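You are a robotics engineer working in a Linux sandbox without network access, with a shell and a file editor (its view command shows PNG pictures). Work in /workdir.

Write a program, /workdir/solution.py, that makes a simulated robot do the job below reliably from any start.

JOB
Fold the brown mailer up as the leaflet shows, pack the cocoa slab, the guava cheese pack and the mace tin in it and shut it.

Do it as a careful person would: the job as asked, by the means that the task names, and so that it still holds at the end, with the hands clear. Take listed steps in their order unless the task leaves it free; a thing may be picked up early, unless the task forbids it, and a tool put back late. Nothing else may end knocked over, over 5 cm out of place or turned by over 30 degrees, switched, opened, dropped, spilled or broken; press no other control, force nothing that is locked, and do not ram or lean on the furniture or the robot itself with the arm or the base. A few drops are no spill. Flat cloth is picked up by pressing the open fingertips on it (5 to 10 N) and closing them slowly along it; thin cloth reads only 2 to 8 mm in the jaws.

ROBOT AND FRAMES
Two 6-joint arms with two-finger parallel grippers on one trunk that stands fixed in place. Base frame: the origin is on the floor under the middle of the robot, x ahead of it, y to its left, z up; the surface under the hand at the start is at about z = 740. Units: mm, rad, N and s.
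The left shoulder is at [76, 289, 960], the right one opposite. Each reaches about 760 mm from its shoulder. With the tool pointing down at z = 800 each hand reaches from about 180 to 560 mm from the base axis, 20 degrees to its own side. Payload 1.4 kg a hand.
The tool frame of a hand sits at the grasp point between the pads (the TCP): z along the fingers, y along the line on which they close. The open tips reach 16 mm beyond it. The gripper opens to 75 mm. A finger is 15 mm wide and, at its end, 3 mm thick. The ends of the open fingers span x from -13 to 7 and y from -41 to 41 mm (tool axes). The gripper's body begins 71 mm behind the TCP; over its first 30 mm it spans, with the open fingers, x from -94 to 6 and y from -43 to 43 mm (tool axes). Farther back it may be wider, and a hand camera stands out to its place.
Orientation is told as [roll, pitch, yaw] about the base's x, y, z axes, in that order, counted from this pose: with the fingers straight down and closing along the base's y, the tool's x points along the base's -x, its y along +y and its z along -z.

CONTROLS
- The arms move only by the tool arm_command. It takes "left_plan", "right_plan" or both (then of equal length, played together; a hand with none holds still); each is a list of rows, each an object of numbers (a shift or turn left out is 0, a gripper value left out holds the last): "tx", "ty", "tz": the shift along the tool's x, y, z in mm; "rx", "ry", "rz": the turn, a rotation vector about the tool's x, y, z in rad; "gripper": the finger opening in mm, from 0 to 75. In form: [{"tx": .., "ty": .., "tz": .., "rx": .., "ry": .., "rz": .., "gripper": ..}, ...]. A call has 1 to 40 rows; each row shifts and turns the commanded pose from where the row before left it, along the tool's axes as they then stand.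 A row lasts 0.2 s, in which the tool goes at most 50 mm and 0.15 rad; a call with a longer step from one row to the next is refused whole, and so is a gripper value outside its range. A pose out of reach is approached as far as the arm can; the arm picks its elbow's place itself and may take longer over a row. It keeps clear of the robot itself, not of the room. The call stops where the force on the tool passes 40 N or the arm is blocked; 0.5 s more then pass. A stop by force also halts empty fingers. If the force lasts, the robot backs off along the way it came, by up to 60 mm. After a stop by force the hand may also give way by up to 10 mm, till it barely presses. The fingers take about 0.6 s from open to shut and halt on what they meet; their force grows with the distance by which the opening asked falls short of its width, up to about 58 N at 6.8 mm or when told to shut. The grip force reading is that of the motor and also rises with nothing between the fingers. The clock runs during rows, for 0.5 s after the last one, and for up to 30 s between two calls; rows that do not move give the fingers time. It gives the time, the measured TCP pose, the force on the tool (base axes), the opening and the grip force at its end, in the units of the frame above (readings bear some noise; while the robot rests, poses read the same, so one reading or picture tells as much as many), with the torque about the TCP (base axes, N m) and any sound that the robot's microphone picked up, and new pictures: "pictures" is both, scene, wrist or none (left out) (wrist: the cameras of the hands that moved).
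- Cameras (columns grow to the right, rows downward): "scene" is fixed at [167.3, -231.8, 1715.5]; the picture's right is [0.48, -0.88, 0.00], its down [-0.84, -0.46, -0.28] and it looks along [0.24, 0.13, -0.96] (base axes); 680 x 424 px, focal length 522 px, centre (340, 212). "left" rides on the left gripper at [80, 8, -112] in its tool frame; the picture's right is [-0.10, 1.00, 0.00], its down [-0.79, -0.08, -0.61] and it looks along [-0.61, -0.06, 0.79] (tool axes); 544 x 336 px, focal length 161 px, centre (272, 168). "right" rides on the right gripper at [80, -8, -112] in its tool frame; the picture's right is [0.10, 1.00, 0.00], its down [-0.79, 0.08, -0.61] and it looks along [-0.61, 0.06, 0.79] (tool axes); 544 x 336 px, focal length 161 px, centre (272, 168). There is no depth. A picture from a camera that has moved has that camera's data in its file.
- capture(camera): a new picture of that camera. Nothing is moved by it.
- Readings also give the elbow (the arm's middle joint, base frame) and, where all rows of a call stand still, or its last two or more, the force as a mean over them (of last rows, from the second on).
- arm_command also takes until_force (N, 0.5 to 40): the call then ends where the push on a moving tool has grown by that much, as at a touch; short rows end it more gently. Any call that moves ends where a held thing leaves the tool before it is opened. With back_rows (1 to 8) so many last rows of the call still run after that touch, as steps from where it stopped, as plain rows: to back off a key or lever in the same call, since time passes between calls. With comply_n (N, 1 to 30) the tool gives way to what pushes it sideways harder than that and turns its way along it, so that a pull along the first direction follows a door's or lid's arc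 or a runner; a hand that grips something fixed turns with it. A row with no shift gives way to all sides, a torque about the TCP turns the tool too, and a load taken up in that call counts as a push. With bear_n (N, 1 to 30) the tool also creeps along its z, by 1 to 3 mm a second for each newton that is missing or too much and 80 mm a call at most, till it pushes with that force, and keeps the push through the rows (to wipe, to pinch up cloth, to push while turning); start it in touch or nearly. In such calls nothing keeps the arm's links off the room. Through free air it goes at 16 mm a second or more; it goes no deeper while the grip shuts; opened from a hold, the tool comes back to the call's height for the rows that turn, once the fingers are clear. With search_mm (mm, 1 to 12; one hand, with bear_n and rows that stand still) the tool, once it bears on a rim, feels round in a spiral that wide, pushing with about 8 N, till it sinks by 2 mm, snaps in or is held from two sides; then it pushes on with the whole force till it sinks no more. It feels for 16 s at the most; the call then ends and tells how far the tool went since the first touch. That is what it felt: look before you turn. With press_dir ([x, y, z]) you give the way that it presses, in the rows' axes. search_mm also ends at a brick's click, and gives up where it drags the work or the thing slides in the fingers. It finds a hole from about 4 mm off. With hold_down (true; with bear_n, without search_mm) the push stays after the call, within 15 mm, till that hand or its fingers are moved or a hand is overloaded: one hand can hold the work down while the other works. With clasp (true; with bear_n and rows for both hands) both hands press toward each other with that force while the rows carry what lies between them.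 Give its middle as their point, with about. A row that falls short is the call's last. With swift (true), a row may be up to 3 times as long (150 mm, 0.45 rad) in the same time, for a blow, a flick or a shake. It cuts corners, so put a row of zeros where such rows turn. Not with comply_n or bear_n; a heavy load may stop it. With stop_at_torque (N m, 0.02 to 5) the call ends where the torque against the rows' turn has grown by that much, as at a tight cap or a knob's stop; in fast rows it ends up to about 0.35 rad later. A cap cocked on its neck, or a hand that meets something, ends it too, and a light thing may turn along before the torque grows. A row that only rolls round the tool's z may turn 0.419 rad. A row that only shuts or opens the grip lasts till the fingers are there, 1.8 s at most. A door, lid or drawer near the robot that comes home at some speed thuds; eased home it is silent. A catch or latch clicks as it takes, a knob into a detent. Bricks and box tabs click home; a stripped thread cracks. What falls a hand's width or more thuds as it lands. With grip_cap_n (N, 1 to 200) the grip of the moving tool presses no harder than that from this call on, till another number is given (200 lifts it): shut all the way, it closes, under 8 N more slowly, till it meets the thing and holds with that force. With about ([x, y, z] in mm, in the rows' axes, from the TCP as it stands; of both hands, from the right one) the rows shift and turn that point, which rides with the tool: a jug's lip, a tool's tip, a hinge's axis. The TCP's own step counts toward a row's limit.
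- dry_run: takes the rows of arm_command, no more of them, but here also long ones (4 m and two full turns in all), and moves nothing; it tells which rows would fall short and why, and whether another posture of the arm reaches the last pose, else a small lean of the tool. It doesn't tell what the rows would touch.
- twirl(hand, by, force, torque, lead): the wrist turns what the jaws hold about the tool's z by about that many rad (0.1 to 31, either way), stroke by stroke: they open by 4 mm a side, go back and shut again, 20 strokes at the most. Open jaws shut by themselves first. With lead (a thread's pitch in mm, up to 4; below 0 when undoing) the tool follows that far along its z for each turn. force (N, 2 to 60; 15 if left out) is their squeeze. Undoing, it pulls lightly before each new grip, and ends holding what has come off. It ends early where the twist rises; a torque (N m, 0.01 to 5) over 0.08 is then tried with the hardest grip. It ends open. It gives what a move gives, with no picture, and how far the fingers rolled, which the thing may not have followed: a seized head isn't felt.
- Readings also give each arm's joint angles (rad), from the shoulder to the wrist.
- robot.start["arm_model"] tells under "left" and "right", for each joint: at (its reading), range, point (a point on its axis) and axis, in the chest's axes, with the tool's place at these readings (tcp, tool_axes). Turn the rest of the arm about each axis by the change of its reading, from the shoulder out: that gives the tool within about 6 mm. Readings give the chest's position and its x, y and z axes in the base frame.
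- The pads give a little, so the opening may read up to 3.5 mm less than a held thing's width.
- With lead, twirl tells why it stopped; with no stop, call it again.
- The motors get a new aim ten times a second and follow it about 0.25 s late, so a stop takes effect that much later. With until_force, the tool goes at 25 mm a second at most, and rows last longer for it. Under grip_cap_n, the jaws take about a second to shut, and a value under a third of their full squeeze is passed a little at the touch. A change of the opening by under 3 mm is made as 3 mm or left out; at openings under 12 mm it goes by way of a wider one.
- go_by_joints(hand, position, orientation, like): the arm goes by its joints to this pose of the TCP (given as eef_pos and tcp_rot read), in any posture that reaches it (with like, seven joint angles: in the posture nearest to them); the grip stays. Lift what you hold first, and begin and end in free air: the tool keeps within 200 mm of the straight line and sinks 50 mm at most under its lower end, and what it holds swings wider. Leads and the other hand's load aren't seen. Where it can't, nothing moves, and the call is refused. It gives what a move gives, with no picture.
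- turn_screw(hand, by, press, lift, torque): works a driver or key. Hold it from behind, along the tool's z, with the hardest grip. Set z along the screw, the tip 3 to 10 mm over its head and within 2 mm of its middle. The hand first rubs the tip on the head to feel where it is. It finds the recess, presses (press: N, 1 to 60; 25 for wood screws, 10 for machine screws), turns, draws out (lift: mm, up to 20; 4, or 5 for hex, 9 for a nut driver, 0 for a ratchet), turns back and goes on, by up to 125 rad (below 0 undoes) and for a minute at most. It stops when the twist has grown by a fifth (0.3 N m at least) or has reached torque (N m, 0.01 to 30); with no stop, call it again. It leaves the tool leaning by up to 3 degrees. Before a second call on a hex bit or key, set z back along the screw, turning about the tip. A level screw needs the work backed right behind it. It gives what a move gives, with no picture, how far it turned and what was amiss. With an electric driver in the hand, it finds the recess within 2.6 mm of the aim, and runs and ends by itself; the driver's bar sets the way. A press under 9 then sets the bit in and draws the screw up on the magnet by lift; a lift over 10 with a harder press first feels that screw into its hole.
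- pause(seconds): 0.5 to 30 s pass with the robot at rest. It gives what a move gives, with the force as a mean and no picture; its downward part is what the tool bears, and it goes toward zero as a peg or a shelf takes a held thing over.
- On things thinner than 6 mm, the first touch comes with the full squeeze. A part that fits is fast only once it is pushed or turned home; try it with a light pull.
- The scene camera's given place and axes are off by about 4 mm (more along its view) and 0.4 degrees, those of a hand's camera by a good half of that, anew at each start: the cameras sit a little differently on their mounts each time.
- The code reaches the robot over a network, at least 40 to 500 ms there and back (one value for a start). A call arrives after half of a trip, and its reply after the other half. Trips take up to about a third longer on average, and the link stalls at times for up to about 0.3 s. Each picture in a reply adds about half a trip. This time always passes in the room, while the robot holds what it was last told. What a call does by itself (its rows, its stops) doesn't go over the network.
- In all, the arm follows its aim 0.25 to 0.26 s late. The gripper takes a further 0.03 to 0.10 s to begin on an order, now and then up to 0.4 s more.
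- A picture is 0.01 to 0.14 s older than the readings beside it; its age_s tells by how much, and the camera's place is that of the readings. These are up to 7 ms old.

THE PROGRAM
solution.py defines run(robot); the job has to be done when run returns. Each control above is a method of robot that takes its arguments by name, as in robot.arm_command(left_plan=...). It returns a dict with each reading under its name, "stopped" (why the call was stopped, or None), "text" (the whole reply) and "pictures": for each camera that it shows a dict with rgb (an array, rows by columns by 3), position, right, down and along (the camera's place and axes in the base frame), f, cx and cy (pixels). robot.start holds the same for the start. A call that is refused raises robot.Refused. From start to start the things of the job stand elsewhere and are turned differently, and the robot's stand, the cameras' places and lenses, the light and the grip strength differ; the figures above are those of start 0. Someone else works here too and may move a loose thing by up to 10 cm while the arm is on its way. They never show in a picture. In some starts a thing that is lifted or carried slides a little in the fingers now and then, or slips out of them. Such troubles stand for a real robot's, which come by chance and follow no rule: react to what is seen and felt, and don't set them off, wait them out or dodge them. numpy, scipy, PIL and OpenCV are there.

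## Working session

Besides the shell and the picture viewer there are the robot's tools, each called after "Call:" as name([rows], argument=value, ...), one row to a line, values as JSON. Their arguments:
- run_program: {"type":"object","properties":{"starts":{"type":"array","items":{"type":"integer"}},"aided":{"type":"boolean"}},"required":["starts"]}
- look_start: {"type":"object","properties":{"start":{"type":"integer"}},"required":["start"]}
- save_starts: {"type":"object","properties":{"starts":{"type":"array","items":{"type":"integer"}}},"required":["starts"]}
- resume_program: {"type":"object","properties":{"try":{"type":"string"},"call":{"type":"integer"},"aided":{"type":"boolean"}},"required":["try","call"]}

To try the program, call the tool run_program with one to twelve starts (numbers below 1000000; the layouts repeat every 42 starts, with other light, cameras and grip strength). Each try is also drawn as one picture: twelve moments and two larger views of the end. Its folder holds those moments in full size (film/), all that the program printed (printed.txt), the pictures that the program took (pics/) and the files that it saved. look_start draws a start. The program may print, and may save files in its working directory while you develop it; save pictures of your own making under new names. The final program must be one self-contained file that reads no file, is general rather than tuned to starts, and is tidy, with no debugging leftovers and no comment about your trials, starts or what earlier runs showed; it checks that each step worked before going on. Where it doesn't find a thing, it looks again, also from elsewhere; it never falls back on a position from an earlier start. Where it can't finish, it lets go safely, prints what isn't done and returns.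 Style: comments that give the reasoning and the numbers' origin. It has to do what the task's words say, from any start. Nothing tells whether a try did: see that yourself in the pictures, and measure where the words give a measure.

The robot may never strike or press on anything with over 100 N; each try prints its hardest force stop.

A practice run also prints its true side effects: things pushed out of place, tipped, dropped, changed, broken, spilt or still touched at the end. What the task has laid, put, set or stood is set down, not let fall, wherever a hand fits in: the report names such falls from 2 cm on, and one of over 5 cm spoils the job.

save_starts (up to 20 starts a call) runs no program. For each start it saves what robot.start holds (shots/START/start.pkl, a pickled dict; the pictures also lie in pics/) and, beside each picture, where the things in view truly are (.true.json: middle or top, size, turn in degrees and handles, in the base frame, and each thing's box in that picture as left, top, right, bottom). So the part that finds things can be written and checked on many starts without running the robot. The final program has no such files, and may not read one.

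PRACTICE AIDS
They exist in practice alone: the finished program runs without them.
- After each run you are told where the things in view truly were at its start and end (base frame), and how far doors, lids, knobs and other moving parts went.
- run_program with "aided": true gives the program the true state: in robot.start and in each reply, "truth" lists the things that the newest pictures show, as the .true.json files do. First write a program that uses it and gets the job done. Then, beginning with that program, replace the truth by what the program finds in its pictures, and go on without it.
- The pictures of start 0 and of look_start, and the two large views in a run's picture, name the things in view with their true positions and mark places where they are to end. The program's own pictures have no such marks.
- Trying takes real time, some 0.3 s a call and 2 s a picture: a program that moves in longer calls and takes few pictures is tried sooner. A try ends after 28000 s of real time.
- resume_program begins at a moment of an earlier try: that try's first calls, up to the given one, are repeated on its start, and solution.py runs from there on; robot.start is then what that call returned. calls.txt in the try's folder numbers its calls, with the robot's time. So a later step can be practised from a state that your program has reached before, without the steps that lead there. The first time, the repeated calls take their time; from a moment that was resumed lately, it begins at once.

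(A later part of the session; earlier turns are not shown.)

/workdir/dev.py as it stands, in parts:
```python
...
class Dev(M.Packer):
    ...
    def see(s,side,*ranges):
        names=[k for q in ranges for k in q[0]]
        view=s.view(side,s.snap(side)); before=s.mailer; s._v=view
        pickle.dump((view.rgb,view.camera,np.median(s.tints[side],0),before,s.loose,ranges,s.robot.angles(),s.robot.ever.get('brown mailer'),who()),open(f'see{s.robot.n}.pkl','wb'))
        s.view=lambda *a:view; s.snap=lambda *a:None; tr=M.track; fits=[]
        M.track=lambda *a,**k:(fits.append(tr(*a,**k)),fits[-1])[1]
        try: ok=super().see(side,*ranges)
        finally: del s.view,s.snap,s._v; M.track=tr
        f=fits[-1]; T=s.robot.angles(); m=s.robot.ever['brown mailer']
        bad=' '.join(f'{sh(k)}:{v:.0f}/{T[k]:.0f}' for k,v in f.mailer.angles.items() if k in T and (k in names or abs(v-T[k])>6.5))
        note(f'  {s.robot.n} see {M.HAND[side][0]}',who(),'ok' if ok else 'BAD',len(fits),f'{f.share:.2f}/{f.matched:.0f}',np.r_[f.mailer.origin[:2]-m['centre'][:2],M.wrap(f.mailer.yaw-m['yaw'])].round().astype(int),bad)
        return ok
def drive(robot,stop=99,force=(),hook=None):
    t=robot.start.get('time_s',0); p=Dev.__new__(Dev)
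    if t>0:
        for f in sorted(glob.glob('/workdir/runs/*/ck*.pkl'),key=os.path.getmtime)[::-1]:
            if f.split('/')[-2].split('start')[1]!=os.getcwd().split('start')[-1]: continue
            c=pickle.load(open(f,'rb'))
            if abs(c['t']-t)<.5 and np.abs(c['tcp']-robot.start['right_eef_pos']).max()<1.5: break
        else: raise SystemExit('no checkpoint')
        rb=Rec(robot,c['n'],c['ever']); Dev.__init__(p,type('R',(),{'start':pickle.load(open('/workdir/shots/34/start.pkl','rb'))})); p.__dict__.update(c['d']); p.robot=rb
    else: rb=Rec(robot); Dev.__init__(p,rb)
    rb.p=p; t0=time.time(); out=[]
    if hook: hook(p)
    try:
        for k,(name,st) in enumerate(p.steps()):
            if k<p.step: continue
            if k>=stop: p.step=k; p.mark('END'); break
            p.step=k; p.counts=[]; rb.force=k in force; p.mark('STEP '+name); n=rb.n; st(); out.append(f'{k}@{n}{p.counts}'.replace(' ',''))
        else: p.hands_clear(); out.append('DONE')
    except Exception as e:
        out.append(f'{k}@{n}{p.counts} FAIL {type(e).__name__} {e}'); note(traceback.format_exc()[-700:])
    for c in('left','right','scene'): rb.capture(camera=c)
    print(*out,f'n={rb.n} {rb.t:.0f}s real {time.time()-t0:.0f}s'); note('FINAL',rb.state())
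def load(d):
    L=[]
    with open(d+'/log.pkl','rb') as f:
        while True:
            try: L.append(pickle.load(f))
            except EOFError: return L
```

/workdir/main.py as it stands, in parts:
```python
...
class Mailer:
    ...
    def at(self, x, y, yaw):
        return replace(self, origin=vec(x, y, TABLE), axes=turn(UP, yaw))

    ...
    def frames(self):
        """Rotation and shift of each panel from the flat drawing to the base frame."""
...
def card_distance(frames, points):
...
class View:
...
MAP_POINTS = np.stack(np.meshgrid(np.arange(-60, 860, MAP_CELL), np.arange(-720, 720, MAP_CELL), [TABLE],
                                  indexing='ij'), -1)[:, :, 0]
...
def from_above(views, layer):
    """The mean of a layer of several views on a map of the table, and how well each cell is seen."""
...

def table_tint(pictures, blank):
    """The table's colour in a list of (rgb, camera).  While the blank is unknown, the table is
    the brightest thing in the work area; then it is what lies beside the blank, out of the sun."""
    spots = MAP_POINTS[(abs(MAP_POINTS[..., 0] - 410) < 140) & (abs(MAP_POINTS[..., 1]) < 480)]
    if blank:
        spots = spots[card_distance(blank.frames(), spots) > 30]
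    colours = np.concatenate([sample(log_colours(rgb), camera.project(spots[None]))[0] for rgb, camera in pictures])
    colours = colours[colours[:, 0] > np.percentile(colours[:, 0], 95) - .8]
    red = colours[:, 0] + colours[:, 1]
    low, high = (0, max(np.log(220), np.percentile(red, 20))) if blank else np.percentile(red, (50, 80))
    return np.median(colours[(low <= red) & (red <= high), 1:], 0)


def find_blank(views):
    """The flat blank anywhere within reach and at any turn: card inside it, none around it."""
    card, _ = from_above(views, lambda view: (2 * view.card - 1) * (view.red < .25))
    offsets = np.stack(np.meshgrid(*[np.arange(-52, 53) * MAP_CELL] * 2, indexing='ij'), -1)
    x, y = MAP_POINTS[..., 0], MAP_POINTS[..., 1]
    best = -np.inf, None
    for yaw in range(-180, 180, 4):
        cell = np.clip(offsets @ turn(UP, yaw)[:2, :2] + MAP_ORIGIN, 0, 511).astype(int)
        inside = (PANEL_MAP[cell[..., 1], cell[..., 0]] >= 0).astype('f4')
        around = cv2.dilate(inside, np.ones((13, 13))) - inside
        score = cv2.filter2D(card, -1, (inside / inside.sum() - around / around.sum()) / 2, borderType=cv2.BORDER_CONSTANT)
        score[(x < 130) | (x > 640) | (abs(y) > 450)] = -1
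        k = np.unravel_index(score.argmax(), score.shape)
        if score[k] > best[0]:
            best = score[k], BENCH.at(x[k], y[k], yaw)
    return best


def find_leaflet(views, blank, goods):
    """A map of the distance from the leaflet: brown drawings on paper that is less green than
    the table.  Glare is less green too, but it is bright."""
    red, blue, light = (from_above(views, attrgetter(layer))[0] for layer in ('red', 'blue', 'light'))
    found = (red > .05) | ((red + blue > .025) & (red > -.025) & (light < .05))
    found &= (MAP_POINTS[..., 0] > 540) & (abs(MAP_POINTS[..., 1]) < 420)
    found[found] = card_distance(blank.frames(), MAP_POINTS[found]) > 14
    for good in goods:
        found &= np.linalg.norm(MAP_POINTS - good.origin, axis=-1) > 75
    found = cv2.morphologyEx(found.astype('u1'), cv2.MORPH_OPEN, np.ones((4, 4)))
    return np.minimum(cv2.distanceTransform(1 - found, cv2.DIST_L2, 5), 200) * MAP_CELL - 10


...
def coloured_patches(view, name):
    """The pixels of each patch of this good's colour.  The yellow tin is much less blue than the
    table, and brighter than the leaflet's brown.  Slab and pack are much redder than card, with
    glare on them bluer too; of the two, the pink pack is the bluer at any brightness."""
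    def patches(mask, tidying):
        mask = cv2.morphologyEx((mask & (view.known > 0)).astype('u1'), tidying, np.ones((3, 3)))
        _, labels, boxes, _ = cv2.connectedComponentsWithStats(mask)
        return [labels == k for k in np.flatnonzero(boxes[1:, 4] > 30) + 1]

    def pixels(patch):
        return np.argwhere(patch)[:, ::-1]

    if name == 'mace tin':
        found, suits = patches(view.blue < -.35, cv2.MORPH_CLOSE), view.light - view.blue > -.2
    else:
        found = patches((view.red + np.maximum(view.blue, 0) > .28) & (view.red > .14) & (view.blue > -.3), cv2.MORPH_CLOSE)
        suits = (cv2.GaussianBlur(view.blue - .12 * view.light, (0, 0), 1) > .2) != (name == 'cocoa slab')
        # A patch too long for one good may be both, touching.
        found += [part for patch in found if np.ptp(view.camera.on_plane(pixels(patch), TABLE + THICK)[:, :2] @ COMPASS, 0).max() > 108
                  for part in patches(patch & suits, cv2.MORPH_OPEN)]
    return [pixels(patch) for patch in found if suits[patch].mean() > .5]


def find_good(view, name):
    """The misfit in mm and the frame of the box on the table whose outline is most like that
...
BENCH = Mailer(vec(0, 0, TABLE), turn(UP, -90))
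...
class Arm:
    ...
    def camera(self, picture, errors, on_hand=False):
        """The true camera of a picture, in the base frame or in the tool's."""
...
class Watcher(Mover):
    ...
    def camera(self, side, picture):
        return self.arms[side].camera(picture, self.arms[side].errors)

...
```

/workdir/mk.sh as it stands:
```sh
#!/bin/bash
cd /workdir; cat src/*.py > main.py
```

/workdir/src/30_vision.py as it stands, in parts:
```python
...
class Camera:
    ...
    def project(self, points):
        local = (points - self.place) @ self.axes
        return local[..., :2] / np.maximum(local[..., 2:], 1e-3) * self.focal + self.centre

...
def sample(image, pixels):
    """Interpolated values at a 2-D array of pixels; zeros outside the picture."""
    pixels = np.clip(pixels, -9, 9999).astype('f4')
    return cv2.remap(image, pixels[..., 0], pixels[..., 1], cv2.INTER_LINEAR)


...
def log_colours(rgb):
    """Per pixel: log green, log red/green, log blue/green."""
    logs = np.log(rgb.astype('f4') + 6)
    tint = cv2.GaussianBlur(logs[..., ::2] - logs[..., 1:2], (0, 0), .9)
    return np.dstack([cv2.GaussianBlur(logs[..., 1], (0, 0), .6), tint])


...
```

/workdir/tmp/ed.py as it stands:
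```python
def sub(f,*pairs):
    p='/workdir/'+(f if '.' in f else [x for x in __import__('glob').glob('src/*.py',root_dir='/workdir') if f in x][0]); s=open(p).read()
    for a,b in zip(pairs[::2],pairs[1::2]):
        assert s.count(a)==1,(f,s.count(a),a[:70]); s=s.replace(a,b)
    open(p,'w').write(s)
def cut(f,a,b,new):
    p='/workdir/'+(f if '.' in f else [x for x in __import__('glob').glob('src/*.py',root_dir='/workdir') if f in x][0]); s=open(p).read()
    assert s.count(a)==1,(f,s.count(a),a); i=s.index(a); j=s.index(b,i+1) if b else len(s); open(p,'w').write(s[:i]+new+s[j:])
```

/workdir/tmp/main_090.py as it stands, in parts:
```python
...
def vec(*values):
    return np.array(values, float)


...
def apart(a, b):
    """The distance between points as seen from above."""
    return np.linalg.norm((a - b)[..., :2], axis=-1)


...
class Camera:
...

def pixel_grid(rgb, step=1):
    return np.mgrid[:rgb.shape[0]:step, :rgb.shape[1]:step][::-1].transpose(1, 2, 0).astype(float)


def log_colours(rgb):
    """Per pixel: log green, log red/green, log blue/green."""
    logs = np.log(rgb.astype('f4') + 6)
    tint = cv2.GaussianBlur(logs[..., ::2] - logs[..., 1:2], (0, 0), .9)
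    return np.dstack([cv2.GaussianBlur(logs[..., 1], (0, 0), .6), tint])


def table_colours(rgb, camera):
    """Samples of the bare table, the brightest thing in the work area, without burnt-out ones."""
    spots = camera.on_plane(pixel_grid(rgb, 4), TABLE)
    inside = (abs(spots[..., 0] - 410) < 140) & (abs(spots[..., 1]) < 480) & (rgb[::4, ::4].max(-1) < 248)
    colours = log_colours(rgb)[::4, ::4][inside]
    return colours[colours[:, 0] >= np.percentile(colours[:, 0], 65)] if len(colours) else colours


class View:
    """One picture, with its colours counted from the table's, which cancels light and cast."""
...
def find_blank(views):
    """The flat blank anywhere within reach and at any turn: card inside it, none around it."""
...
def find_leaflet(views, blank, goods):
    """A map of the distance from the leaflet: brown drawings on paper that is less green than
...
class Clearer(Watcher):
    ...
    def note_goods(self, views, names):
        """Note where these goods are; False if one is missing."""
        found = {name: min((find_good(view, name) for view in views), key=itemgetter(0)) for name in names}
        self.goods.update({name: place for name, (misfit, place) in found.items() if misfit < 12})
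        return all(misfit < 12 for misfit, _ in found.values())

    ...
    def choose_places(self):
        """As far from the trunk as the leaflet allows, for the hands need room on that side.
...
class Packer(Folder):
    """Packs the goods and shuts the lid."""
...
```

```bash
cd /workdir && grep -n "pixel_grid" src/*.py; cat > tmp/e1.py <<'E'
from ed import *
cut('30','def pixel_grid','def log_colours','')
sub('35',"95) - .8]","95) - 1.1]  # not the robot's dark parts")
sub('dev.py',"np.median(s.tints[side],0)","s.tints[side]")
sub('dev.py',"    rb.p=p; t0","    p.tints={k:np.median(v,0) if isinstance(v,list) else v for k,v in p.tints.items()}\n    rb.p=p; t0")
E
(cd tmp; python3 e1.py); ./mk.sh; cp tmp/main_090.py tmp/old.py; cat > tmp/t3.py <<'E'
import sys,pickle,time; sys.path[:0]=['/workdir','/workdir/tmp']
import numpy as np, main as M, old as O, cv2
S=pickle.load(open('tmp/surveys.pkl','rb'))
def cam(p): return M.Camera(np.array(p['position']),np.array([p['right'],p['down'],p['along']]).T,p['f'],M.vec(p['cx'],p['cy'])-.5)
start=type('R',(),{'start':pickle.load(open('/workdir/shots/34/start.pkl','rb'))})
T={}
for s,(d,pics) in S.items():
    P={k:[(p['rgb'],cam(p)) for n,kk,p,t in pics if kk==k][:5] for k in('left','right')}
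    old={k:np.median([np.median(c[:,1:],0) for p in P[k] if len(c:=O.table_colours(*p))>100],0) for k in P}
    b=None; o=[]
    for _ in 0,1:
        t={k:M.table_tint(P[k],b) for k in P}; views=[M.View(*p,t[k]) for k in P for p in P[k]]; sc,b=M.find_blank(views); o.append(f'{sc:.2f}')
    T[s]=(old,t)
    o.append(' '.join('%+d,%+d'%tuple((t[k]-old[k])*100) for k in P))
    for X,vs in (O,[O.View(*p,old[k]) for k in P for p in P[k]]),(M,views):
        p=X.Packer(start); sc,p.mailer=X.find_blank(vs); ok=p.note_goods(vs,X.GOODS); p.board=X.find_leaflet(vs,p.mailer,p.goods.values()); p.choose_places()
        o.append(f'| {sc:.2f} {ok:d} x{p.work.origin[0]:.0f} s{p.lead_side} t{p.turntable[0]:.0f},{p.turntable[1]:.0f}')
        if X is O: g=p.goods
        else: o.append('g%d'%max(M.apart(g[n].origin,p.goods[n].origin) if n in g and n in p.goods else 999 for n in M.GOODS))
    print(s.rjust(3),*o)
pickle.dump(T,open('tmp/tints.pkl','wb'))
E
python3 tmp/t3.py
```

```text
src/30_vision.py:29:def pixel_grid(rgb, step=1):
 11 0.84 0.85 +0,+0 +0,+0 | 0.79 1 x375 s-1 t420,10 | 0.85 1 x375 s-1 t420,10 g0
 20 0.65 0.65 +0,+0 +0,+0 | 0.65 1 x375 s-1 t420,10 | 0.65 1 x375 s-1 t420,10 g0
 34 0.72 0.72 +0,+0 +1,-1 | 0.72 1 x375 s-1 t420,10 | 0.72 1 x375 s-1 t420,10 g8
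  0 0.78 0.78 +0,+0 +1,-2 | 0.78 1 x370 s-1 t330,-20 | 0.78 1 x365 s-1 t330,-20 g17
  1 0.65 0.65 +0,-1 +0,-1 | 0.65 1 x375 s1 t380,-20 | 0.65 1 x375 s1 t380,-20 g0
 12 0.74 0.74 +0,+0 +0,-1 | 0.74 1 x375 s-1 t420,10 | 0.74 1 x375 s-1 t420,10 g0
 29 0.87 0.87 +0,+0 +0,-1 | 0.87 1 x330 s1 t360,10 | 0.87 1 x325 s1 t360,10 g2
  3 0.86 0.86 +0,+0 +0,-1 | 0.86 1 x375 s-1 t420,10 | 0.86 1 x375 s-1 t420,10 g0
 39 0.67 0.67 +0,+0 +0,+0 | 0.67 1 x375 s-1 t420,10 | 0.67 1 x375 s-1 t420,10 g0
  6 0.68 0.68 +0,+0 +1,-1 | 0.68 1 x375 s-1 t410,10 | 0.68 1 x375 s-1 t410,-20 g0
  8 0.72 0.72 +0,+0 +0,+0 | 0.72 1 x335 s1 t360,10 | 0.72 1 x330 s1 t360,10 g0
 28 0.70 0.70 +0,+0 +0,+0 | 0.70 1 x370 s-1 t370,40 | 0.70 1 x370 s-1 t370,40 g0
 36 0.69 0.69 +0,+0 +0,-1 | 0.70 1 x325 s-1 t330,40 | 0.69 1 x325 s-1 t330,40 g0
 15 0.78 0.78 +0,+0 +0,-1 | 0.78 1 x375 s-1 t420,10 | 0.78 1 x375 s-1 t420,10 g53
  2 0.85 0.85 +1,+0 +1,-1 | 0.85 1 x355 s-1 t390,10 | 0.85 1 x355 s-1 t390,10 g0
 23 0.79 0.79 +0,+0 +0,-1 | 0.79 1 x375 s-1 t420,10 | 0.79 1 x375 s-1 t420,10 g0
 30 0.74 0.74 +0,+0 +0,-1 | 0.74 1 x375 s-1 t420,10 | 0.74 1 x375 s-1 t420,-20 g0
 33 0.88 0.88 +0,+0 +0,+0 | 0.88 1 x340 s1 t370,-20 | 0.88 1 x335 s1 t360,10 g2
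 37 0.81 0.81 +0,+0 +1,-1 | 0.81 1 x325 s-1 t330,10 | 0.81 1 x325 s-1 t330,40 g0
 45 0.48 0.86 +0,+0 +1,-1 | 0.86 1 x375 s-1 t420,10 | 0.86 1 x375 s-1 t420,10 g0
 48 0.71 0.71 +1,+0 +2,-1 | 0.72 1 x375 s-1 t410,10 | 0.71 1 x375 s-1 t420,40 g21
 50 0.72 0.72 +0,+0 +0,+0 | 0.72 1 x340 s1 t360,10 | 0.72 1 x335 s1 t360,10 g0
 64 0.80 0.80 +0,+0 +0,+0 | 0.80 1 x375 s-1 t420,10 | 0.80 1 x375 s-1 t420,10 g0
 70 0.71 0.72 +0,+0 +0,+0 | 0.73 1 x375 s-1 t420,10 | 0.72 1 x375 s-1 t420,10 g0
 78 0.70 0.69 +0,+0 +0,-2 | 0.70 1 x325 s-1 t330,40 | 0.69 1 x325 s-1 t330,40 g0
131 0.68 0.68 +0,+0 +1,-1 | 0.68 1 x375 s-1 t410,10 | 0.68 1 x370 s-1 t410,10 g0
143 0.76 0.76 +0,+0 +1,-1 | 0.75 1 x375 s1 t420,-20 | 0.76 1 x375 s1 t420,-20 g0
 18 0.82 0.81 +0,+0 +0,-1 | 0.81 1 x375 s-1 t420,10 | 0.81 1 x375 s-1 t420,10 g0
 19 0.65 0.65 +0,+0 +0,+0 | 0.65 1 x375 s-1 t420,40 | 0.65 1 x370 s-1 t410,10 g0
 21 0.72 0.72 +0,+0 +0,-1 | 0.73 1 x375 s1 t420,10 | 0.72 1 x375 s1 t420,10 g0
 24 0.68 0.68 +0,+0 +0,-1 | 0.68 1 x375 s-1 t420,10 | 0.68 1 x375 s-1 t420,10 g13
 25 0.79 0.79 +0,+0 +0,+0 | 0.79 1 x375 s-1 t420,10 | 0.79 1 x375 s-1 t420,10 g0
 26 0.68 0.68 +0,+0 +0,+0 | 0.68 1 x375 s1 t420,10 | 0.68 1 x375 s1 t420,-20 g0
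 27 0.77 0.77 +0,+0 +0,+0 | 0.77 1 x375 s-1 t420,10 | 0.77 1 x375 s-1 t420,10 g0
 31 0.73 0.73 +0,+0 +0,-1 | 0.73 1 x375 s-1 t420,10 | 0.73 1 x375 s-1 t420,10 g0
 32 0.75 0.75 +0,+0 +0,-1 | 0.75 1 x375 s-1 t390,10 | 0.75 1 x375 s-1 t390,40 g14
172 0.80 0.80 +0,+0 +0,-1 | 0.80 1 x365 s-1 t400,40 | 0.80 1 x355 s-1 t390,10 g0
173 0.72 0.72 +0,+0 +2,-3 | 0.72 1 x375 s-1 t420,10 | 0.72 1 x375 s-1 t410,10 g0
176 0.69 0.69 +0,+0 +2,-3 | 0.69 1 x330 s1 t360,10 | 0.69 1 x325 s1 t360,-20 g0
185 0.75 0.75 +0,+0 +0,+0 | 0.75 1 x375 s1 t420,10 | 0.75 1 x375 s1 t420,10 g0
190 0.73 0.73 +0,+0 +0,-1 | 0.73 1 x375 s1 t420,10 | 0.73 1 x375 s1 t420,10 g0
192 0.69 0.69 +0,+0 +0,+0 | 0.69 1 x375 s-1 t420,10 | 0.69 1 x375 s-1 t420,10 g0
202 0.75 0.75 +0,+0 +0,+0 | 0.75 1 x375 s-1 t420,10 | 0.75 1 x375 s-1 t420,10 g8
203 0.32 0.77 +0,-1 +0,+0 | 0.76 1 x375 s-1 t420,10 | 0.77 1 x375 s-1 t420,10 g0
204 0.34 0.57 +0,-1 +12,-12 | 0.44 1 x325 s-1 t330,10 | 0.57 0 x325 s-1 t340,40 g999
206 0.73 0.77 +0,+0 +2,-2 | 0.78 1 x375 s-1 t420,10 | 0.77 1 x375 s-1 t420,10 g0
208 0.80 0.80 +0,+0 +0,-1 | 0.81 1 x375 s-1 t420,10 | 0.80 1 x375 s-1 t420,10 g0
209 0.87 0.87 +0,+0 +0,+0 | 0.87 1 x375 s1 t410,10 | 0.87 1 x375 s1 t410,-20 g0
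```

```bash
cd /workdir && cat > tmp/t4.py <<'E'
import sys,pickle,time; sys.path[:0]=['/workdir','/workdir/tmp']
import numpy as np, main as M, old as O, cv2
S=pickle.load(open('tmp/surveys.pkl','rb')); T=pickle.load(open('tmp/tints.pkl','rb'))
def cam(p): return M.Camera(np.array(p['position']),np.array([p['right'],p['down'],p['along']]).T,p['f'],M.vec(p['cx'],p['cy'])-.5)
start=type('R',(),{'start':pickle.load(open('/workdir/shots/34/start.pkl','rb'))})
rows=[]
for s in sys.argv[1:]:
    d,pics=S[s]; P={k:[(p['rgb'],cam(p)) for n,kk,p,t in pics if kk==k][:5] for k in('left','right')}; row=[]
    for X,t in zip((O,M),T[s]):
        vs=[X.View(*p,t[k]) for k in P for p in P[k]]
        p=X.Packer(start); sc,p.mailer=X.find_blank(vs); ok=p.note_goods(vs,X.GOODS); b=X.find_leaflet(vs,p.mailer,p.goods.values())
        im=np.dstack([X.from_above(vs,lambda v:v.rgb[...,c])[0] for c in(2,1,0)]).astype('u1'); im[b<-5]=im[b<-5]*.5+(0,0,120)
        c=X.from_above(vs,lambda v:v.card)[0]
        row+=[cv2.resize(x[::-1,::-1][:125],None,fx=2,fy=2) for x in(im,np.dstack([c*255]*3).astype('u1'))]
    rows.append(np.hstack(row))
cv2.imwrite('tmp/o.png',np.vstack(rows))
E
python3 tmp/t4.py 172 29 204 11
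```

```text
(no output)
```

View /workdir/tmp/o.png

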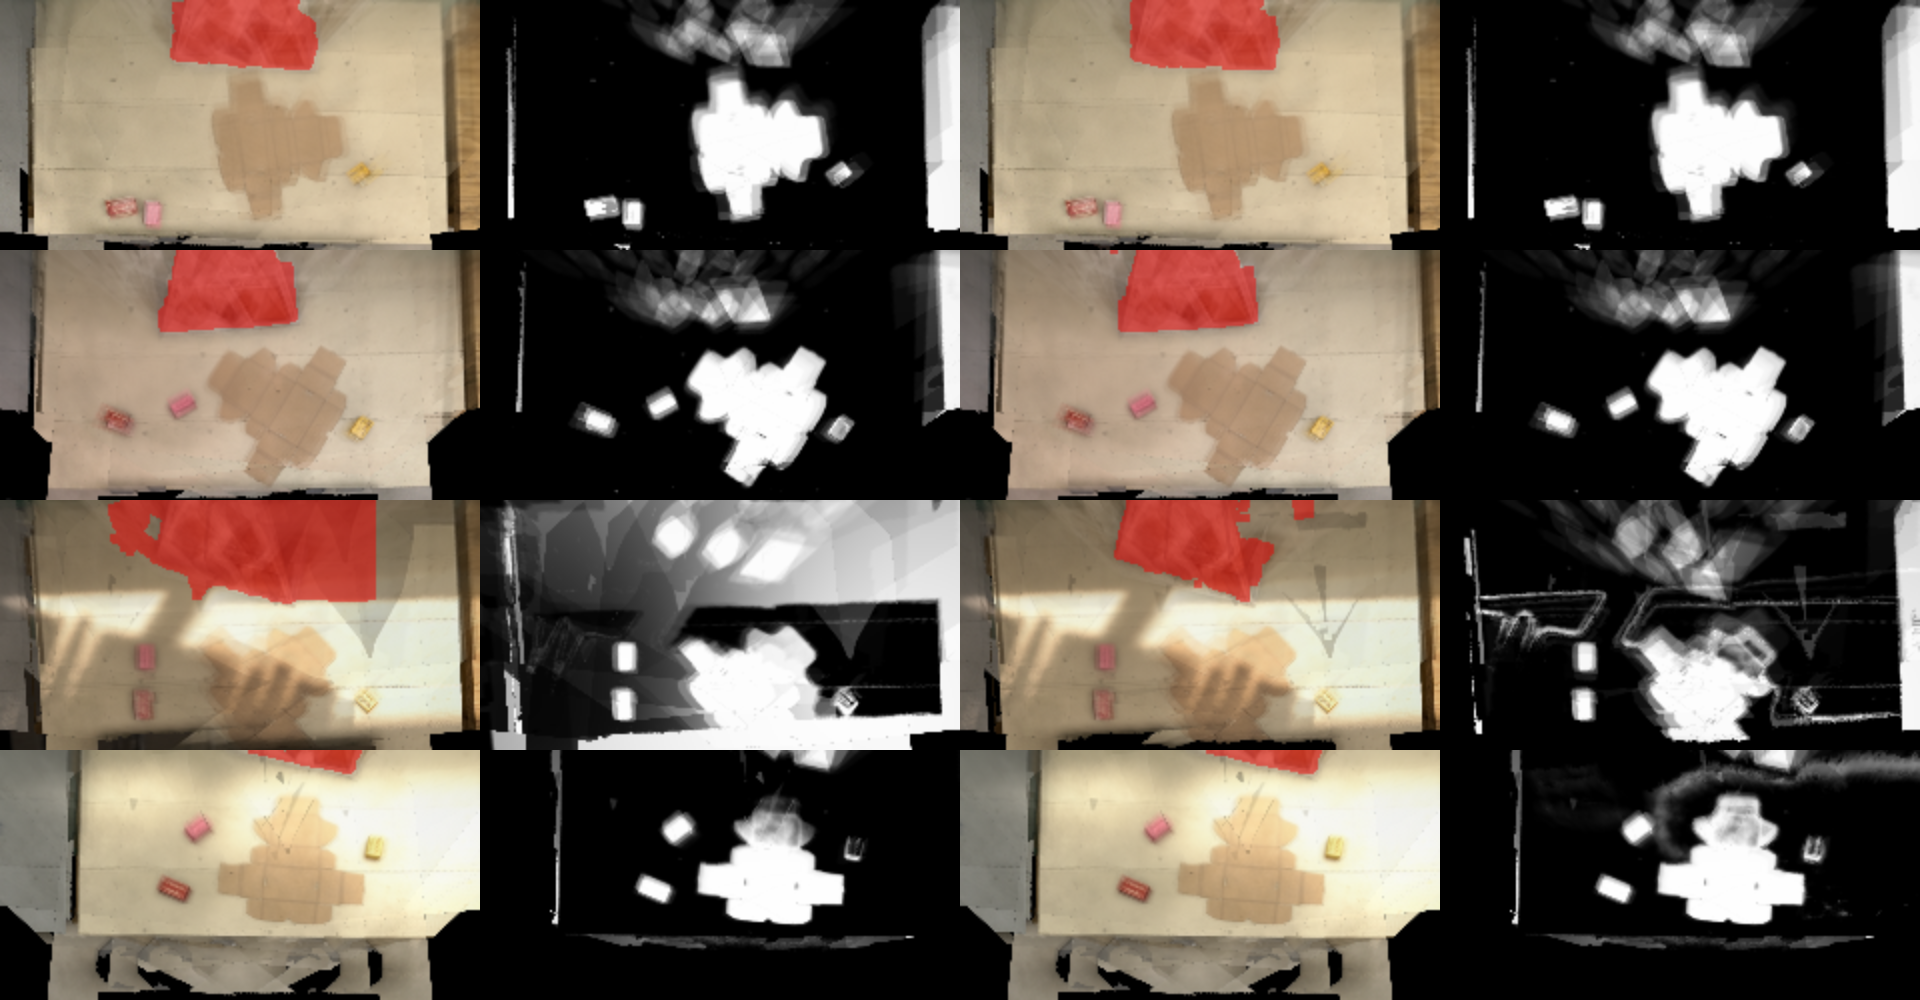

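```bash
cd /workdir && cat > tmp/t5.py <<'E'
import sys,pickle; sys.path[:0]=['/workdir','/workdir/tmp']
import numpy as np, main as M, cv2
from dev import load
T=pickle.load(open('tmp/tints.pkl','rb'))
def cam(p): return M.Camera(np.array(p['position']),np.array([p['right'],p['down'],p['along']]).T,p['f'],M.vec(p['cx'],p['cy'])-.5)
ims=[]
for run,name in [a.split(':') for a in sys.argv[1:]]:
    name=[g for g in M.GOODS if g.startswith(name)][0]; n0=len(ims)
    for e in load('runs/'+run):
        t=[t for t in e.get('truth',[]) if t['name']==name]
        for k,p in e['pictures'].items():
            if not t or k=='scene' or len(ims)-n0>=12: continue
            c=cam(p); u,v=c.project(np.array(t[0]['centre']))
            if np.linalg.norm(c.place-t[0]['centre'])>480 or not(30<u<514 and 20<v<316): continue
            view=M.View(p['rgb'],c,T[run.split('start')[1]][1][k]); mis,_=M.find_good(view,name)
            mask=np.zeros_like(p['rgb'])
            for i,q in enumerate(M.coloured_patches(view,name)): mask[q[:,1],q[:,0]]=(255,255*(i%2),255*(i//2%2))
            j=lambda x:cv2.applyColorMap(np.clip(x*255,0,255).astype('u1'),cv2.COLORMAP_JET)
            col=np.vstack([cv2.resize(cv2.getRectSubPix(x,(80,80),(u,v)),None,fx=2,fy=2,interpolation=0) for x in(p['rgb'][...,::-1].copy(),j((view.blue+.7)/1),mask)])
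            cv2.putText(col,f"{e['n']} {mis:.1f}",(3,340),0,.5,(0,255,0),1); ims.append(col)
while len(ims)%12: ims.append(ims[0]*0)
cv2.imwrite('tmp/o.png',np.vstack([np.hstack(ims[i:i+12]) for i in range(0,len(ims),12)]))
E
python3 tmp/t5.py 090_start204:mace 085_start21:mace
```

```text
(no output)
```

View /workdir/tmp/o.png

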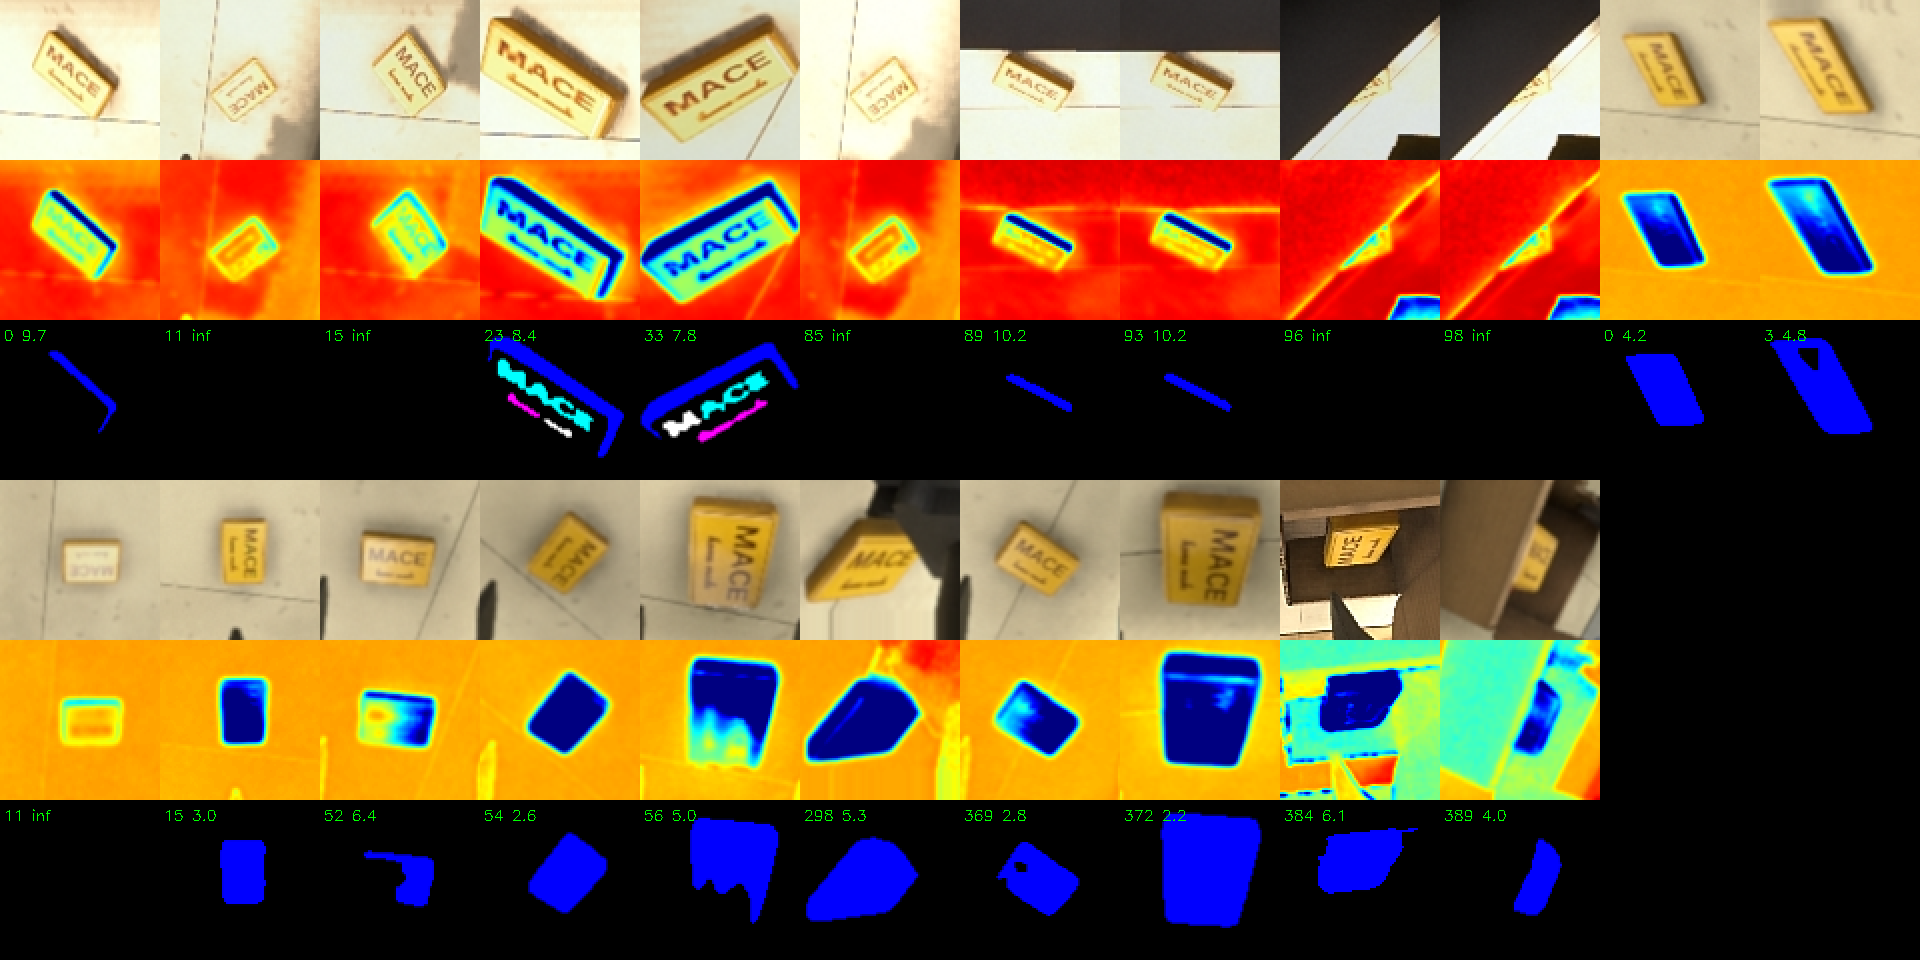

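```bash
cd /workdir && cat > tmp/e1.py <<'E'
from ed import *
sub('35',"""        found, suits = patches(view.blue < -.35, cv2.MORPH_CLOSE), view.light - view.blue > -.2
""","""        found, suits = patches(view.blue < -.35, cv2.MORPH_CLOSE), view.light - view.blue > -.2
        # Sunlight or glare pales the tin's top, but not its sides.
        pale = patches(view.blue < np.interp(view.light, [-.3, -.1], [-.35, -.12]), cv2.MORPH_CLOSE)
        found += [patch for patch in pale if np.percentile(view.blue[patch], 5) < -.3 and np.median(view.light[patch]) > -.15]
""",
"""    colours = colours[colours[:, 0] > np.percentile(colours[:, 0], 95) - 1.1]  # not the robot's dark parts
    red = colours[:, 0] + colours[:, 1]
    low, high = (0, max(np.log(220), np.percentile(red, 20))) if blank else np.percentile(red, (50, 80))
""","""    green = colours[:, 0]
    colours = colours[(green > np.percentile(green, 95) - 1.1) & (green < np.log(236))]  # neither robot nor burnt out
    red = colours[:, 0] + colours[:, 1]
    low, high = (0, max(np.log(220), np.percentile(red, 20))) if blank else np.percentile(red, (55, 85))
""","(red + blue > .025)","(red + blue > .028)")
E
(cd tmp; python3 e1.py); ./mk.sh; python3 tmp/t3.py | awk '{print $1,$2,$3,$4,$5,$9,$15,$14,$18}' | paste - - - ; cat > tmp/t6.py <<'E'
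import sys,pickle,glob; sys.path[:0]=['/workdir','/workdir/tmp']
import numpy as np, main as M, old as O
from dev import load
S=pickle.load(open('tmp/surveys.pkl','rb')); T=pickle.load(open('tmp/tints.pkl','rb'))
def cam(p): return M.Camera(np.array(p['position']),np.array([p['right'],p['down'],p['along']]).T,p['f'],M.vec(p['cx'],p['cy'])-.5)
R=[]
for s in list(S)[int(sys.argv[1])::2]:
    ever={}
    for e in load(S[s][0]):
        ever.update({t['name']:t for t in e.get('truth',[])})
        for k,p in e['pictures'].items():
            if k=='scene': continue
            c=cam(p); vs=None
            for name in M.GOODS:
                t=ever.get(name)
                if not t: continue
                dist=np.linalg.norm(c.place-t['centre'])
                if not(0<e['n']<22 or dist<300 and M.apart(np.array(t['centre']),np.array(ever['brown mailer']['centre']))>100): continue
                vs=vs or [X.View(p['rgb'],c,tt[k]) for X,tt in zip((O,M),T[s])]
                r=[]
                for X,v in zip((O,M),vs):
                    mis,f=X.find_good(v,name); r+=[mis,M.apart(f.origin,np.array(t['centre'])) if f else 999]
                R.append((s,e['n'],name,dist,*r))
pickle.dump(R,open(f'tmp/r{sys.argv[1]}.pkl','wb'))
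E
(python3 tmp/t6.py 0 & python3 tmp/t6.py 1; wait)
```

```text
11 0.84 0.85 +0,+0 +0,+0 x375 x375 1 g4	20 0.65 0.65 +0,+0 +0,+0 x375 x375 1 g0	34 0.67 0.72 +0,+0 +1,-1 x375 x375 1 g7
0 0.77 0.78 +0,+0 +1,-2 x370 x370 1 g17	1 0.65 0.65 +0,-1 +0,-1 x375 x375 1 g0	12 0.74 0.74 +0,+0 +0,-1 x375 x375 1 g0
29 0.87 0.87 +0,+0 +0,-1 x330 x325 1 g10	3 0.86 0.86 +0,+0 +0,-1 x375 x375 1 g1	39 0.67 0.67 +0,+0 +0,+0 x375 x375 1 g63
6 0.68 0.68 +0,+0 +1,-1 x375 x375 1 g26	8 0.72 0.72 +0,+0 +0,+0 x335 x330 1 g1	28 0.70 0.70 +0,+0 +0,+0 x370 x370 1 g0
36 0.70 0.69 +0,+0 +0,-1 x325 x325 1 g1	15 0.78 0.78 +0,+0 +0,-1 x375 x375 1 g1	2 0.85 0.85 +1,+0 +1,-1 x355 x355 1 g25
23 0.79 0.79 +0,+0 +0,-1 x375 x375 1 g2	30 0.74 0.74 +0,+0 +0,-1 x375 x375 1 g0	33 0.88 0.88 +0,+0 +0,+0 x340 x335 1 g1
37 0.81 0.81 +0,+0 +1,-1 x325 x325 1 g0	45 0.66 0.86 +0,+0 +1,-1 x375 x375 1 g0	48 0.71 0.71 +1,+0 +2,-1 x375 x375 1 g21
50 0.72 0.72 +0,+0 +0,+0 x340 x340 1 g1	64 0.80 0.80 +0,+0 +0,+0 x375 x375 1 g23	70 0.72 0.72 +0,+0 +0,+0 x375 x375 1 g15
78 0.69 0.69 +1,+0 +1,-2 x325 x325 1 g0	131 0.68 0.68 +0,+0 +1,-1 x375 x375 1 g0	143 0.76 0.76 +0,+0 +1,-1 x375 x375 1 g0
18 0.81 0.81 +0,+0 +0,-1 x375 x375 1 g0	19 0.65 0.65 +0,+0 +0,+0 x375 x375 1 g1	21 0.72 0.72 +0,+0 +0,-1 x375 x375 1 g0
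24 0.68 0.64 +2,+0 +0,-1 x375 x375 1 g0	25 0.79 0.79 +0,+0 +0,+0 x375 x375 1 g9	26 0.68 0.68 +0,+0 +0,+0 x375 x375 1 g19
27 0.77 0.77 +0,+0 +0,+0 x375 x375 1 g35	31 0.73 0.73 +0,+0 +0,-1 x375 x375 1 g0	32 0.75 0.75 +0,+0 +0,-1 x375 x375 1 g16
172 0.80 0.80 +0,+0 +0,-1 x365 x360 1 g0	173 0.72 0.72 +0,+0 +2,-3 x375 x375 1 g13	176 0.38 0.69 +0,+0 +2,-3 x330 x330 1 g14
185 0.75 0.75 +0,+0 +0,+0 x375 x375 1 g0	190 0.73 0.73 +0,+0 +0,-1 x375 x375 1 g0	192 0.69 0.69 +0,+0 +0,+0 x375 x375 1 g0
202 0.75 0.75 +0,+0 +0,+0 x375 x375 1 g8	203 0.32 0.77 +0,-1 +0,+0 x375 x375 1 g3	204 0.54 0.57 +0,-1 +12,-12 x325 x325 1 g5
206 0.43 0.77 +0,+0 +2,-2 x375 x375 1 g7	208 0.80 0.80 +0,+0 +0,-1 x375 x375 1 g32	209 0.87 0.87 +0,+0 +0,+0 x375 x375 1 g9
```

```bash
cd /workdir && cat > tmp/t7.py <<'E'
import pickle,numpy as np,collections
R=sum((pickle.load(open(f'tmp/r{k}.pkl','rb')) for k in(0,1)),[])
for name in sorted({r[2] for r in R}):
    a=np.array([r[3:] for r in R if r[2]==name and r[1]>=22])
    print(name,len(a),[f"good {((a[:,i]<3.5)&(a[:,i+1]<45)).sum()} false<3.5 {((a[:,i]<3.5)&(a[:,i+1]>45)).sum()} false<8 {((a[:,i]<8)&(a[:,i+1]>70)).sum()}" for i in(1,3)])
    G=collections.defaultdict(list)
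    for r in R:
        if r[2]==name and r[1]<22: G[r[0]].append(r[4:])
    for i in 0,2:
        b={s:min(v,key=lambda x:x[i])[i:i+2] for s,v in G.items()}
        print('  survey',{s:np.round(v,1).tolist() for s,v in b.items() if v[0]>5.5 or v[1]>50},'false best',sorted(round(x[i],1) for v in G.values() for x in v if x[i+1]>110)[:5])
print([(r[0],r[1],r[2][:4],*np.round(r[4:],1).tolist()) for r in R if r[6]<8 and r[7]>110][:20])
E
python3 tmp/t7.py | sed 's/np.float64//g'
```

```text
cocoa slab 1183 ['good 238 false<3.5 0 false<8 7', 'good 239 false<3.5 0 false<8 7']
  survey {} false best [(5.2), (7.2), (7.8), (8.1), (10.1)]
  survey {} false best [(9.8), (10.3), (10.8), (13.6), inf]
guava cheese pack 1168 ['good 294 false<3.5 0 false<8 1', 'good 294 false<3.5 0 false<8 1']
  survey {} false best [(4.5), (4.9), (5.1), (8.4), (8.7)]
  survey {} false best [(4.5), (5.1), (5.5), (6.6), (7.5)]
mace tin 1119 ['good 174 false<3.5 0 false<8 0', 'good 176 false<3.5 0 false<8 0']
  survey {'11': [6.2, 17.9], '48': [11.2, 16.2], '204': [6.5, 15.7], '6': [11.8, 16.2], '27': [3.9, 50.4]} false best [(20.5), (29.2), inf, inf, inf]
  survey {'48': [11.3, 15.5]} false best [(20.3), (29.4), inf, inf, inf]
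[('34', 21, 'guav', 5.1, 113.1, 5.1, 113.1), ('8', 307, 'coco', 6.4, 1061.9, 6.4, 1061.9), ('30', 11, 'guav', inf, 999.0, 7.5, 127.6), ('26', 44, 'coco', 5.3, 949.0, 5.3, 949.0), ('26', 152, 'coco', 5.6, 1019.4, 5.6, 1019.4), ('26', 260, 'coco', 6.3, 1024.5, 6.3, 1024.5), ('190', 248, 'coco', 5.3, 897.2, 5.3, 897.2), ('12', 7, 'guav', 4.9, 112.5, 5.5, 117.2), ('12', 21, 'guav', 6.8, 107.9, 6.6, 110.5), ('12', 309, 'coco', 6.7, 1043.2, 6.7, 1043.2), ('28', 3, 'guav', 4.5, 124.4, 4.5, 124.4), ('50', 297, 'coco', 7.9, 1052.8, 7.9, 1053.7), ('206', 91, 'guav', 6.5, 863.3, 6.5, 863.3)]
```

```bash
cd /workdir && cat > tmp/t8.py <<'E'
import sys,pickle; sys.path.insert(0,'/workdir')
import numpy as np, main as M, cv2
S=pickle.load(open('tmp/surveys.pkl','rb'))
def cam(p): return M.Camera(np.array(p['position']),np.array([p['right'],p['down'],p['along']]).T,p['f'],M.vec(p['cx'],p['cy'])-.5)
AREA=M.MAP_POINTS[(abs(M.MAP_POINTS[...,0]-410)<140)&(abs(M.MAP_POINTS[...,1])<480)]
D=[]
for s,(d,pics) in S.items():
    for k in('left','right'):
        P=[(p,t) for n,kk,p,t in pics if kk==k][:5]; t=[t for p,t in P if t][-1]
        m=M.BENCH.at(*t['centre'][:2],t['yaw'])
        col=np.concatenate([M.sample(M.log_colours(p['rgb']),cam(p).project(AREA[None]))[0] for p,_ in P]); dist=np.tile(M.card_distance(m.frames(),AREA),5)
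        ok=col[:,0]>np.percentile(col[:,0],95)-1.1; col,dist=col[ok],dist[ok]
        R=col[:,0]+col[:,1]
        card=np.median(col[(dist<.5)&(R<np.log(225)),1])
        D.append((s+k[0],col,dist,card-.105))
def test(name,f):
    e=np.array([f(col,dist)-ref for s,col,dist,ref in D]); i=np.argsort(e)
    print(name.ljust(22),f'med {np.median(e):+.3f}',*[f'{D[k][0]}:{e[k]:+.3f}' for k in [*i[:4],*i[-4:]]])
for w in 232,242,252,300:
    for q in 20,30,40: test(f'1: G<{w} q{q}',lambda c,d:np.percentile(c[c[:,0]<np.log(w+6),1],q))
for w in 236,300:
    for q in 50,65,75,85: test(f'2: G<{w} q{q}',lambda c,d:np.percentile(c[(d>30)&(c[:,0]<np.log(w+6)),1],q))
def cur(c,d,p=20):
    c=c[d>30]; R=c[:,0]+c[:,1]; return np.median(c[R<max(np.log(220),np.percentile(R,p)),1])
for p in 20,30,40: test(f'2: dim {p}',lambda c,d:cur(c,d,p))
E
python3 tmp/t8.py | sed 's/0\././g'
```

```text
1: G<232 q20           med +.003 204r:-.093 204l:-.020 173r:-.016 48l:-.013 24l:+.007 1l:+.008 203r:+.009 176l:+.014
1: G<232 q30           med +.005 204r:-.022 204l:-.017 173r:-.011 206r:-.006 206l:+.010 24l:+.011 203r:+.011 176l:+.062
1: G<232 q40           med +.007 204l:-.014 204r:-.012 173r:-.005 176r:+.002 203r:+.045 206l:+.057 24l:+.078 176l:+.094
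1: G<242 q20           med +.002 204r:-.136 204l:-.029 48r:-.018 173r:-.016 32l:+.006 1l:+.007 203r:+.007 176l:+.010
1: G<242 q30           med +.005 204r:-.122 204l:-.020 173r:-.011 48r:-.008 32l:+.008 1l:+.009 203r:+.010 176l:+.013
1: G<242 q40           med +.007 204r:-.068 204l:-.016 173r:-.005 34r:-.001 70r:+.011 203r:+.013 206l:+.014 176l:+.033
1: G<252 q20           med +.002 204r:-.135 204l:-.123 206l:-.036 48r:-.025 31r:+.005 32l:+.006 176l:+.006 1l:+.007
1: G<252 q30           med +.005 204r:-.121 204l:-.049 48r:-.013 173r:-.011 203r:+.008 32l:+.008 1l:+.009 176l:+.010
1: G<252 q40           med +.007 204r:-.091 204l:-.020 173r:-.005 48r:-.003 31l:+.010 203r:+.011 64r:+.011 176l:+.013
1: G<300 q20           med +.002 204l:-.135 204r:-.135 206l:-.086 39r:-.055 192r:+.005 31r:+.005 32l:+.006 1l:+.006
1: G<300 q30           med +.004 204r:-.125 204l:-.102 206l:-.044 48r:-.018 29r:+.007 64r:+.008 32l:+.008 1l:+.008
1: G<300 q40           med +.007 204r:-.121 204l:-.024 48r:-.007 173r:-.005 203l:+.010 29r:+.010 31l:+.010 64r:+.011
2: G<236 q50           med +.005 204r:-.024 204l:-.015 173r:-.008 206r:-.007 203l:+.009 1l:+.010 32l:+.010 176l:+.012
2: G<236 q65           med +.007 204r:-.013 204l:-.010 173r:-.000 206r:+.000 203l:+.011 1l:+.011 32l:+.012 176l:+.014
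2: G<236 q75           med +.009 204r:-.008 204l:-.004 78r:+.004 143r:+.005 31l:+.013 1l:+.014 32l:+.014 176l:+.015
2: G<236 q85           med +.012 204r:-.002 204l:+.004 78r:+.006 20l:+.007 206l:+.019 203r:+.019 176l:+.027 24l:+.057
2: G<300 q50           med +.005 204r:-.122 206l:-.039 204l:-.022 206r:-.008 64r:+.008 1l:+.009 203l:+.009 32l:+.010
2: G<300 q65           med +.007 204r:-.068 204l:-.016 206r:-.003 78r:-.001 64r:+.011 1l:+.011 203l:+.011 32l:+.012
2: G<300 q75           med +.009 204r:-.017 204l:-.012 78r:+.002 78l:+.003 64r:+.012 31l:+.013 1l:+.013 32l:+.014
2: G<300 q85           med +.011 204r:-.008 204l:-.003 78r:+.004 78l:+.007 15l:+.016 31l:+.016 32l:+.017 1l:+.017
2: dim 20              med +.007 204l:-.013 204r:-.009 39r:+.002 18r:+.003 45r:+.012 70r:+.012 176l:+.012 24l:+.014
2: dim 30              med +.006 204l:-.013 204r:-.010 39r:+.002 78r:+.002 32l:+.011 176l:+.011 176r:+.011 45r:+.012
2: dim 40              med +.006 204r:-.013 204l:-.013 78r:+.002 78l:+.002 32r:+.011 1r:+.011 32l:+.011 45r:+.012
```

```bash
cd /workdir && cat > tmp/e1.py <<'E'
from ed import *
cut('35','def table_tint','def find_blank','''def table_tint(pictures, blank):
    """The table's colour in a list of (rgb, camera).  While the blank is unknown, the table is the
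    less red part of the work area; beside the blank it is the redder part, which no sun has paled."""
    spots = MAP_POINTS[(abs(MAP_POINTS[..., 0] - 410) < 140) & (abs(MAP_POINTS[..., 1]) < 480)]
    if blank:
        spots = spots[card_distance(blank.frames(), spots) > 30]
    green, red, blue = np.concatenate([sample(log_colours(rgb), camera.project(spots[None]))[0] for rgb, camera in pictures]).T
    fair = (green > np.percentile(green, 95) - 1.1) & (green < np.log(240))  # neither the dark robot nor burnt out
    tint = np.percentile(red[fair], 60 if blank else 25)
    return vec(tint, np.median(blue[fair & (abs(red - tint) < .02)]))


''')
E
(cd tmp; python3 e1.py); ./mk.sh; python3 tmp/t3.py | awk '{print $1,$2,$3,$7,$4,$5,$9,$15,$14}' | sed 's/+0,+0/0/g;s/0\././g' | paste - - - -
```

```text
11 .85 .85 .79 0 0 x375 x375 1	20 .65 .65 .65 0 0 x375 x375 1	34 .72 .72 .72 0 0 x375 x375 1	0 .78 .78 .78 0 +1,-2 x370 x370 1
1 .65 .65 .65 +0,-1 +0,-1 x375 x375 1	12 .74 .74 .74 0 0 x375 x375 1	29 .87 .87 .87 0 +0,-1 x330 x325 1	3 .86 .86 .86 0 0 x375 x375 1
39 .66 .67 .67 0 +0,-1 x375 x375 1	6 .68 .68 .68 0 +1,-1 x375 x375 1	8 .72 .72 .72 0 0 x335 x335 1	28 .69 .70 .70 0 0 x370 x370 1
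36 .70 .69 .70 0 0 x325 x330 1	15 .78 .78 .78 0 0 x375 x375 1	2 .85 .85 .85 0 +1,-1 x355 x355 1	23 .79 .79 .79 0 0 x375 x375 1
30 .74 .74 .74 0 0 x375 x375 1	33 .88 .88 .88 0 +0,-1 x340 x335 1	37 .81 .81 .81 0 +1,+0 x325 x325 1	45 .86 .86 .86 0 +1,+0 x375 x375 1
48 .71 .71 .72 +1,-1 +1,-1 x375 x375 1	50 .72 .72 .72 0 0 x340 x340 1	64 .80 .80 .80 0 0 x375 x375 1	70 .71 .72 .73 0 0 x375 x375 1
78 .70 .69 .70 0 +0,-2 x325 x355 1	131 .68 .68 .68 0 0 x375 x375 1	143 .75 .75 .75 0 +1,+0 x375 x375 1	18 .81 .81 .81 0 +0,-1 x375 x375 1
19 .65 .65 .65 0 0 x375 x375 1	21 .72 .72 .73 0 +0,-1 x375 x375 1	24 .68 .68 .68 0 0 x375 x375 1	25 .79 .79 .79 0 0 x375 x375 1
26 .68 .68 .68 0 0 x375 x375 1	27 .77 .77 .77 0 0 x375 x375 1	31 .73 .73 .73 0 0 x375 x375 1	32 .75 .75 .75 0 0 x375 x375 1
172 .80 .80 .80 0 0 x365 x360 1	173 .72 .72 .72 0 +1,-1 x375 x375 1	176 .69 .69 .69 0 +1,-1 x330 x335 1	185 .75 .75 .75 0 0 x375 x375 1
190 .73 .73 .73 0 0 x375 x375 1	192 .69 .69 .69 0 0 x375 x375 1	202 .75 .75 .75 0 0 x375 x375 1	203 .77 .77 .76 +0,-1 0 x375 x375 1
204 .57 .58 .44 +1,-1 +12,-12 x325 x325 1	206 .77 .77 .78 0 +1,-1 x375 x375 1	208 .80 .80 .81 0 0 x375 x375 1	209 .87 .87 .87 0 0 x375 x375 1
```

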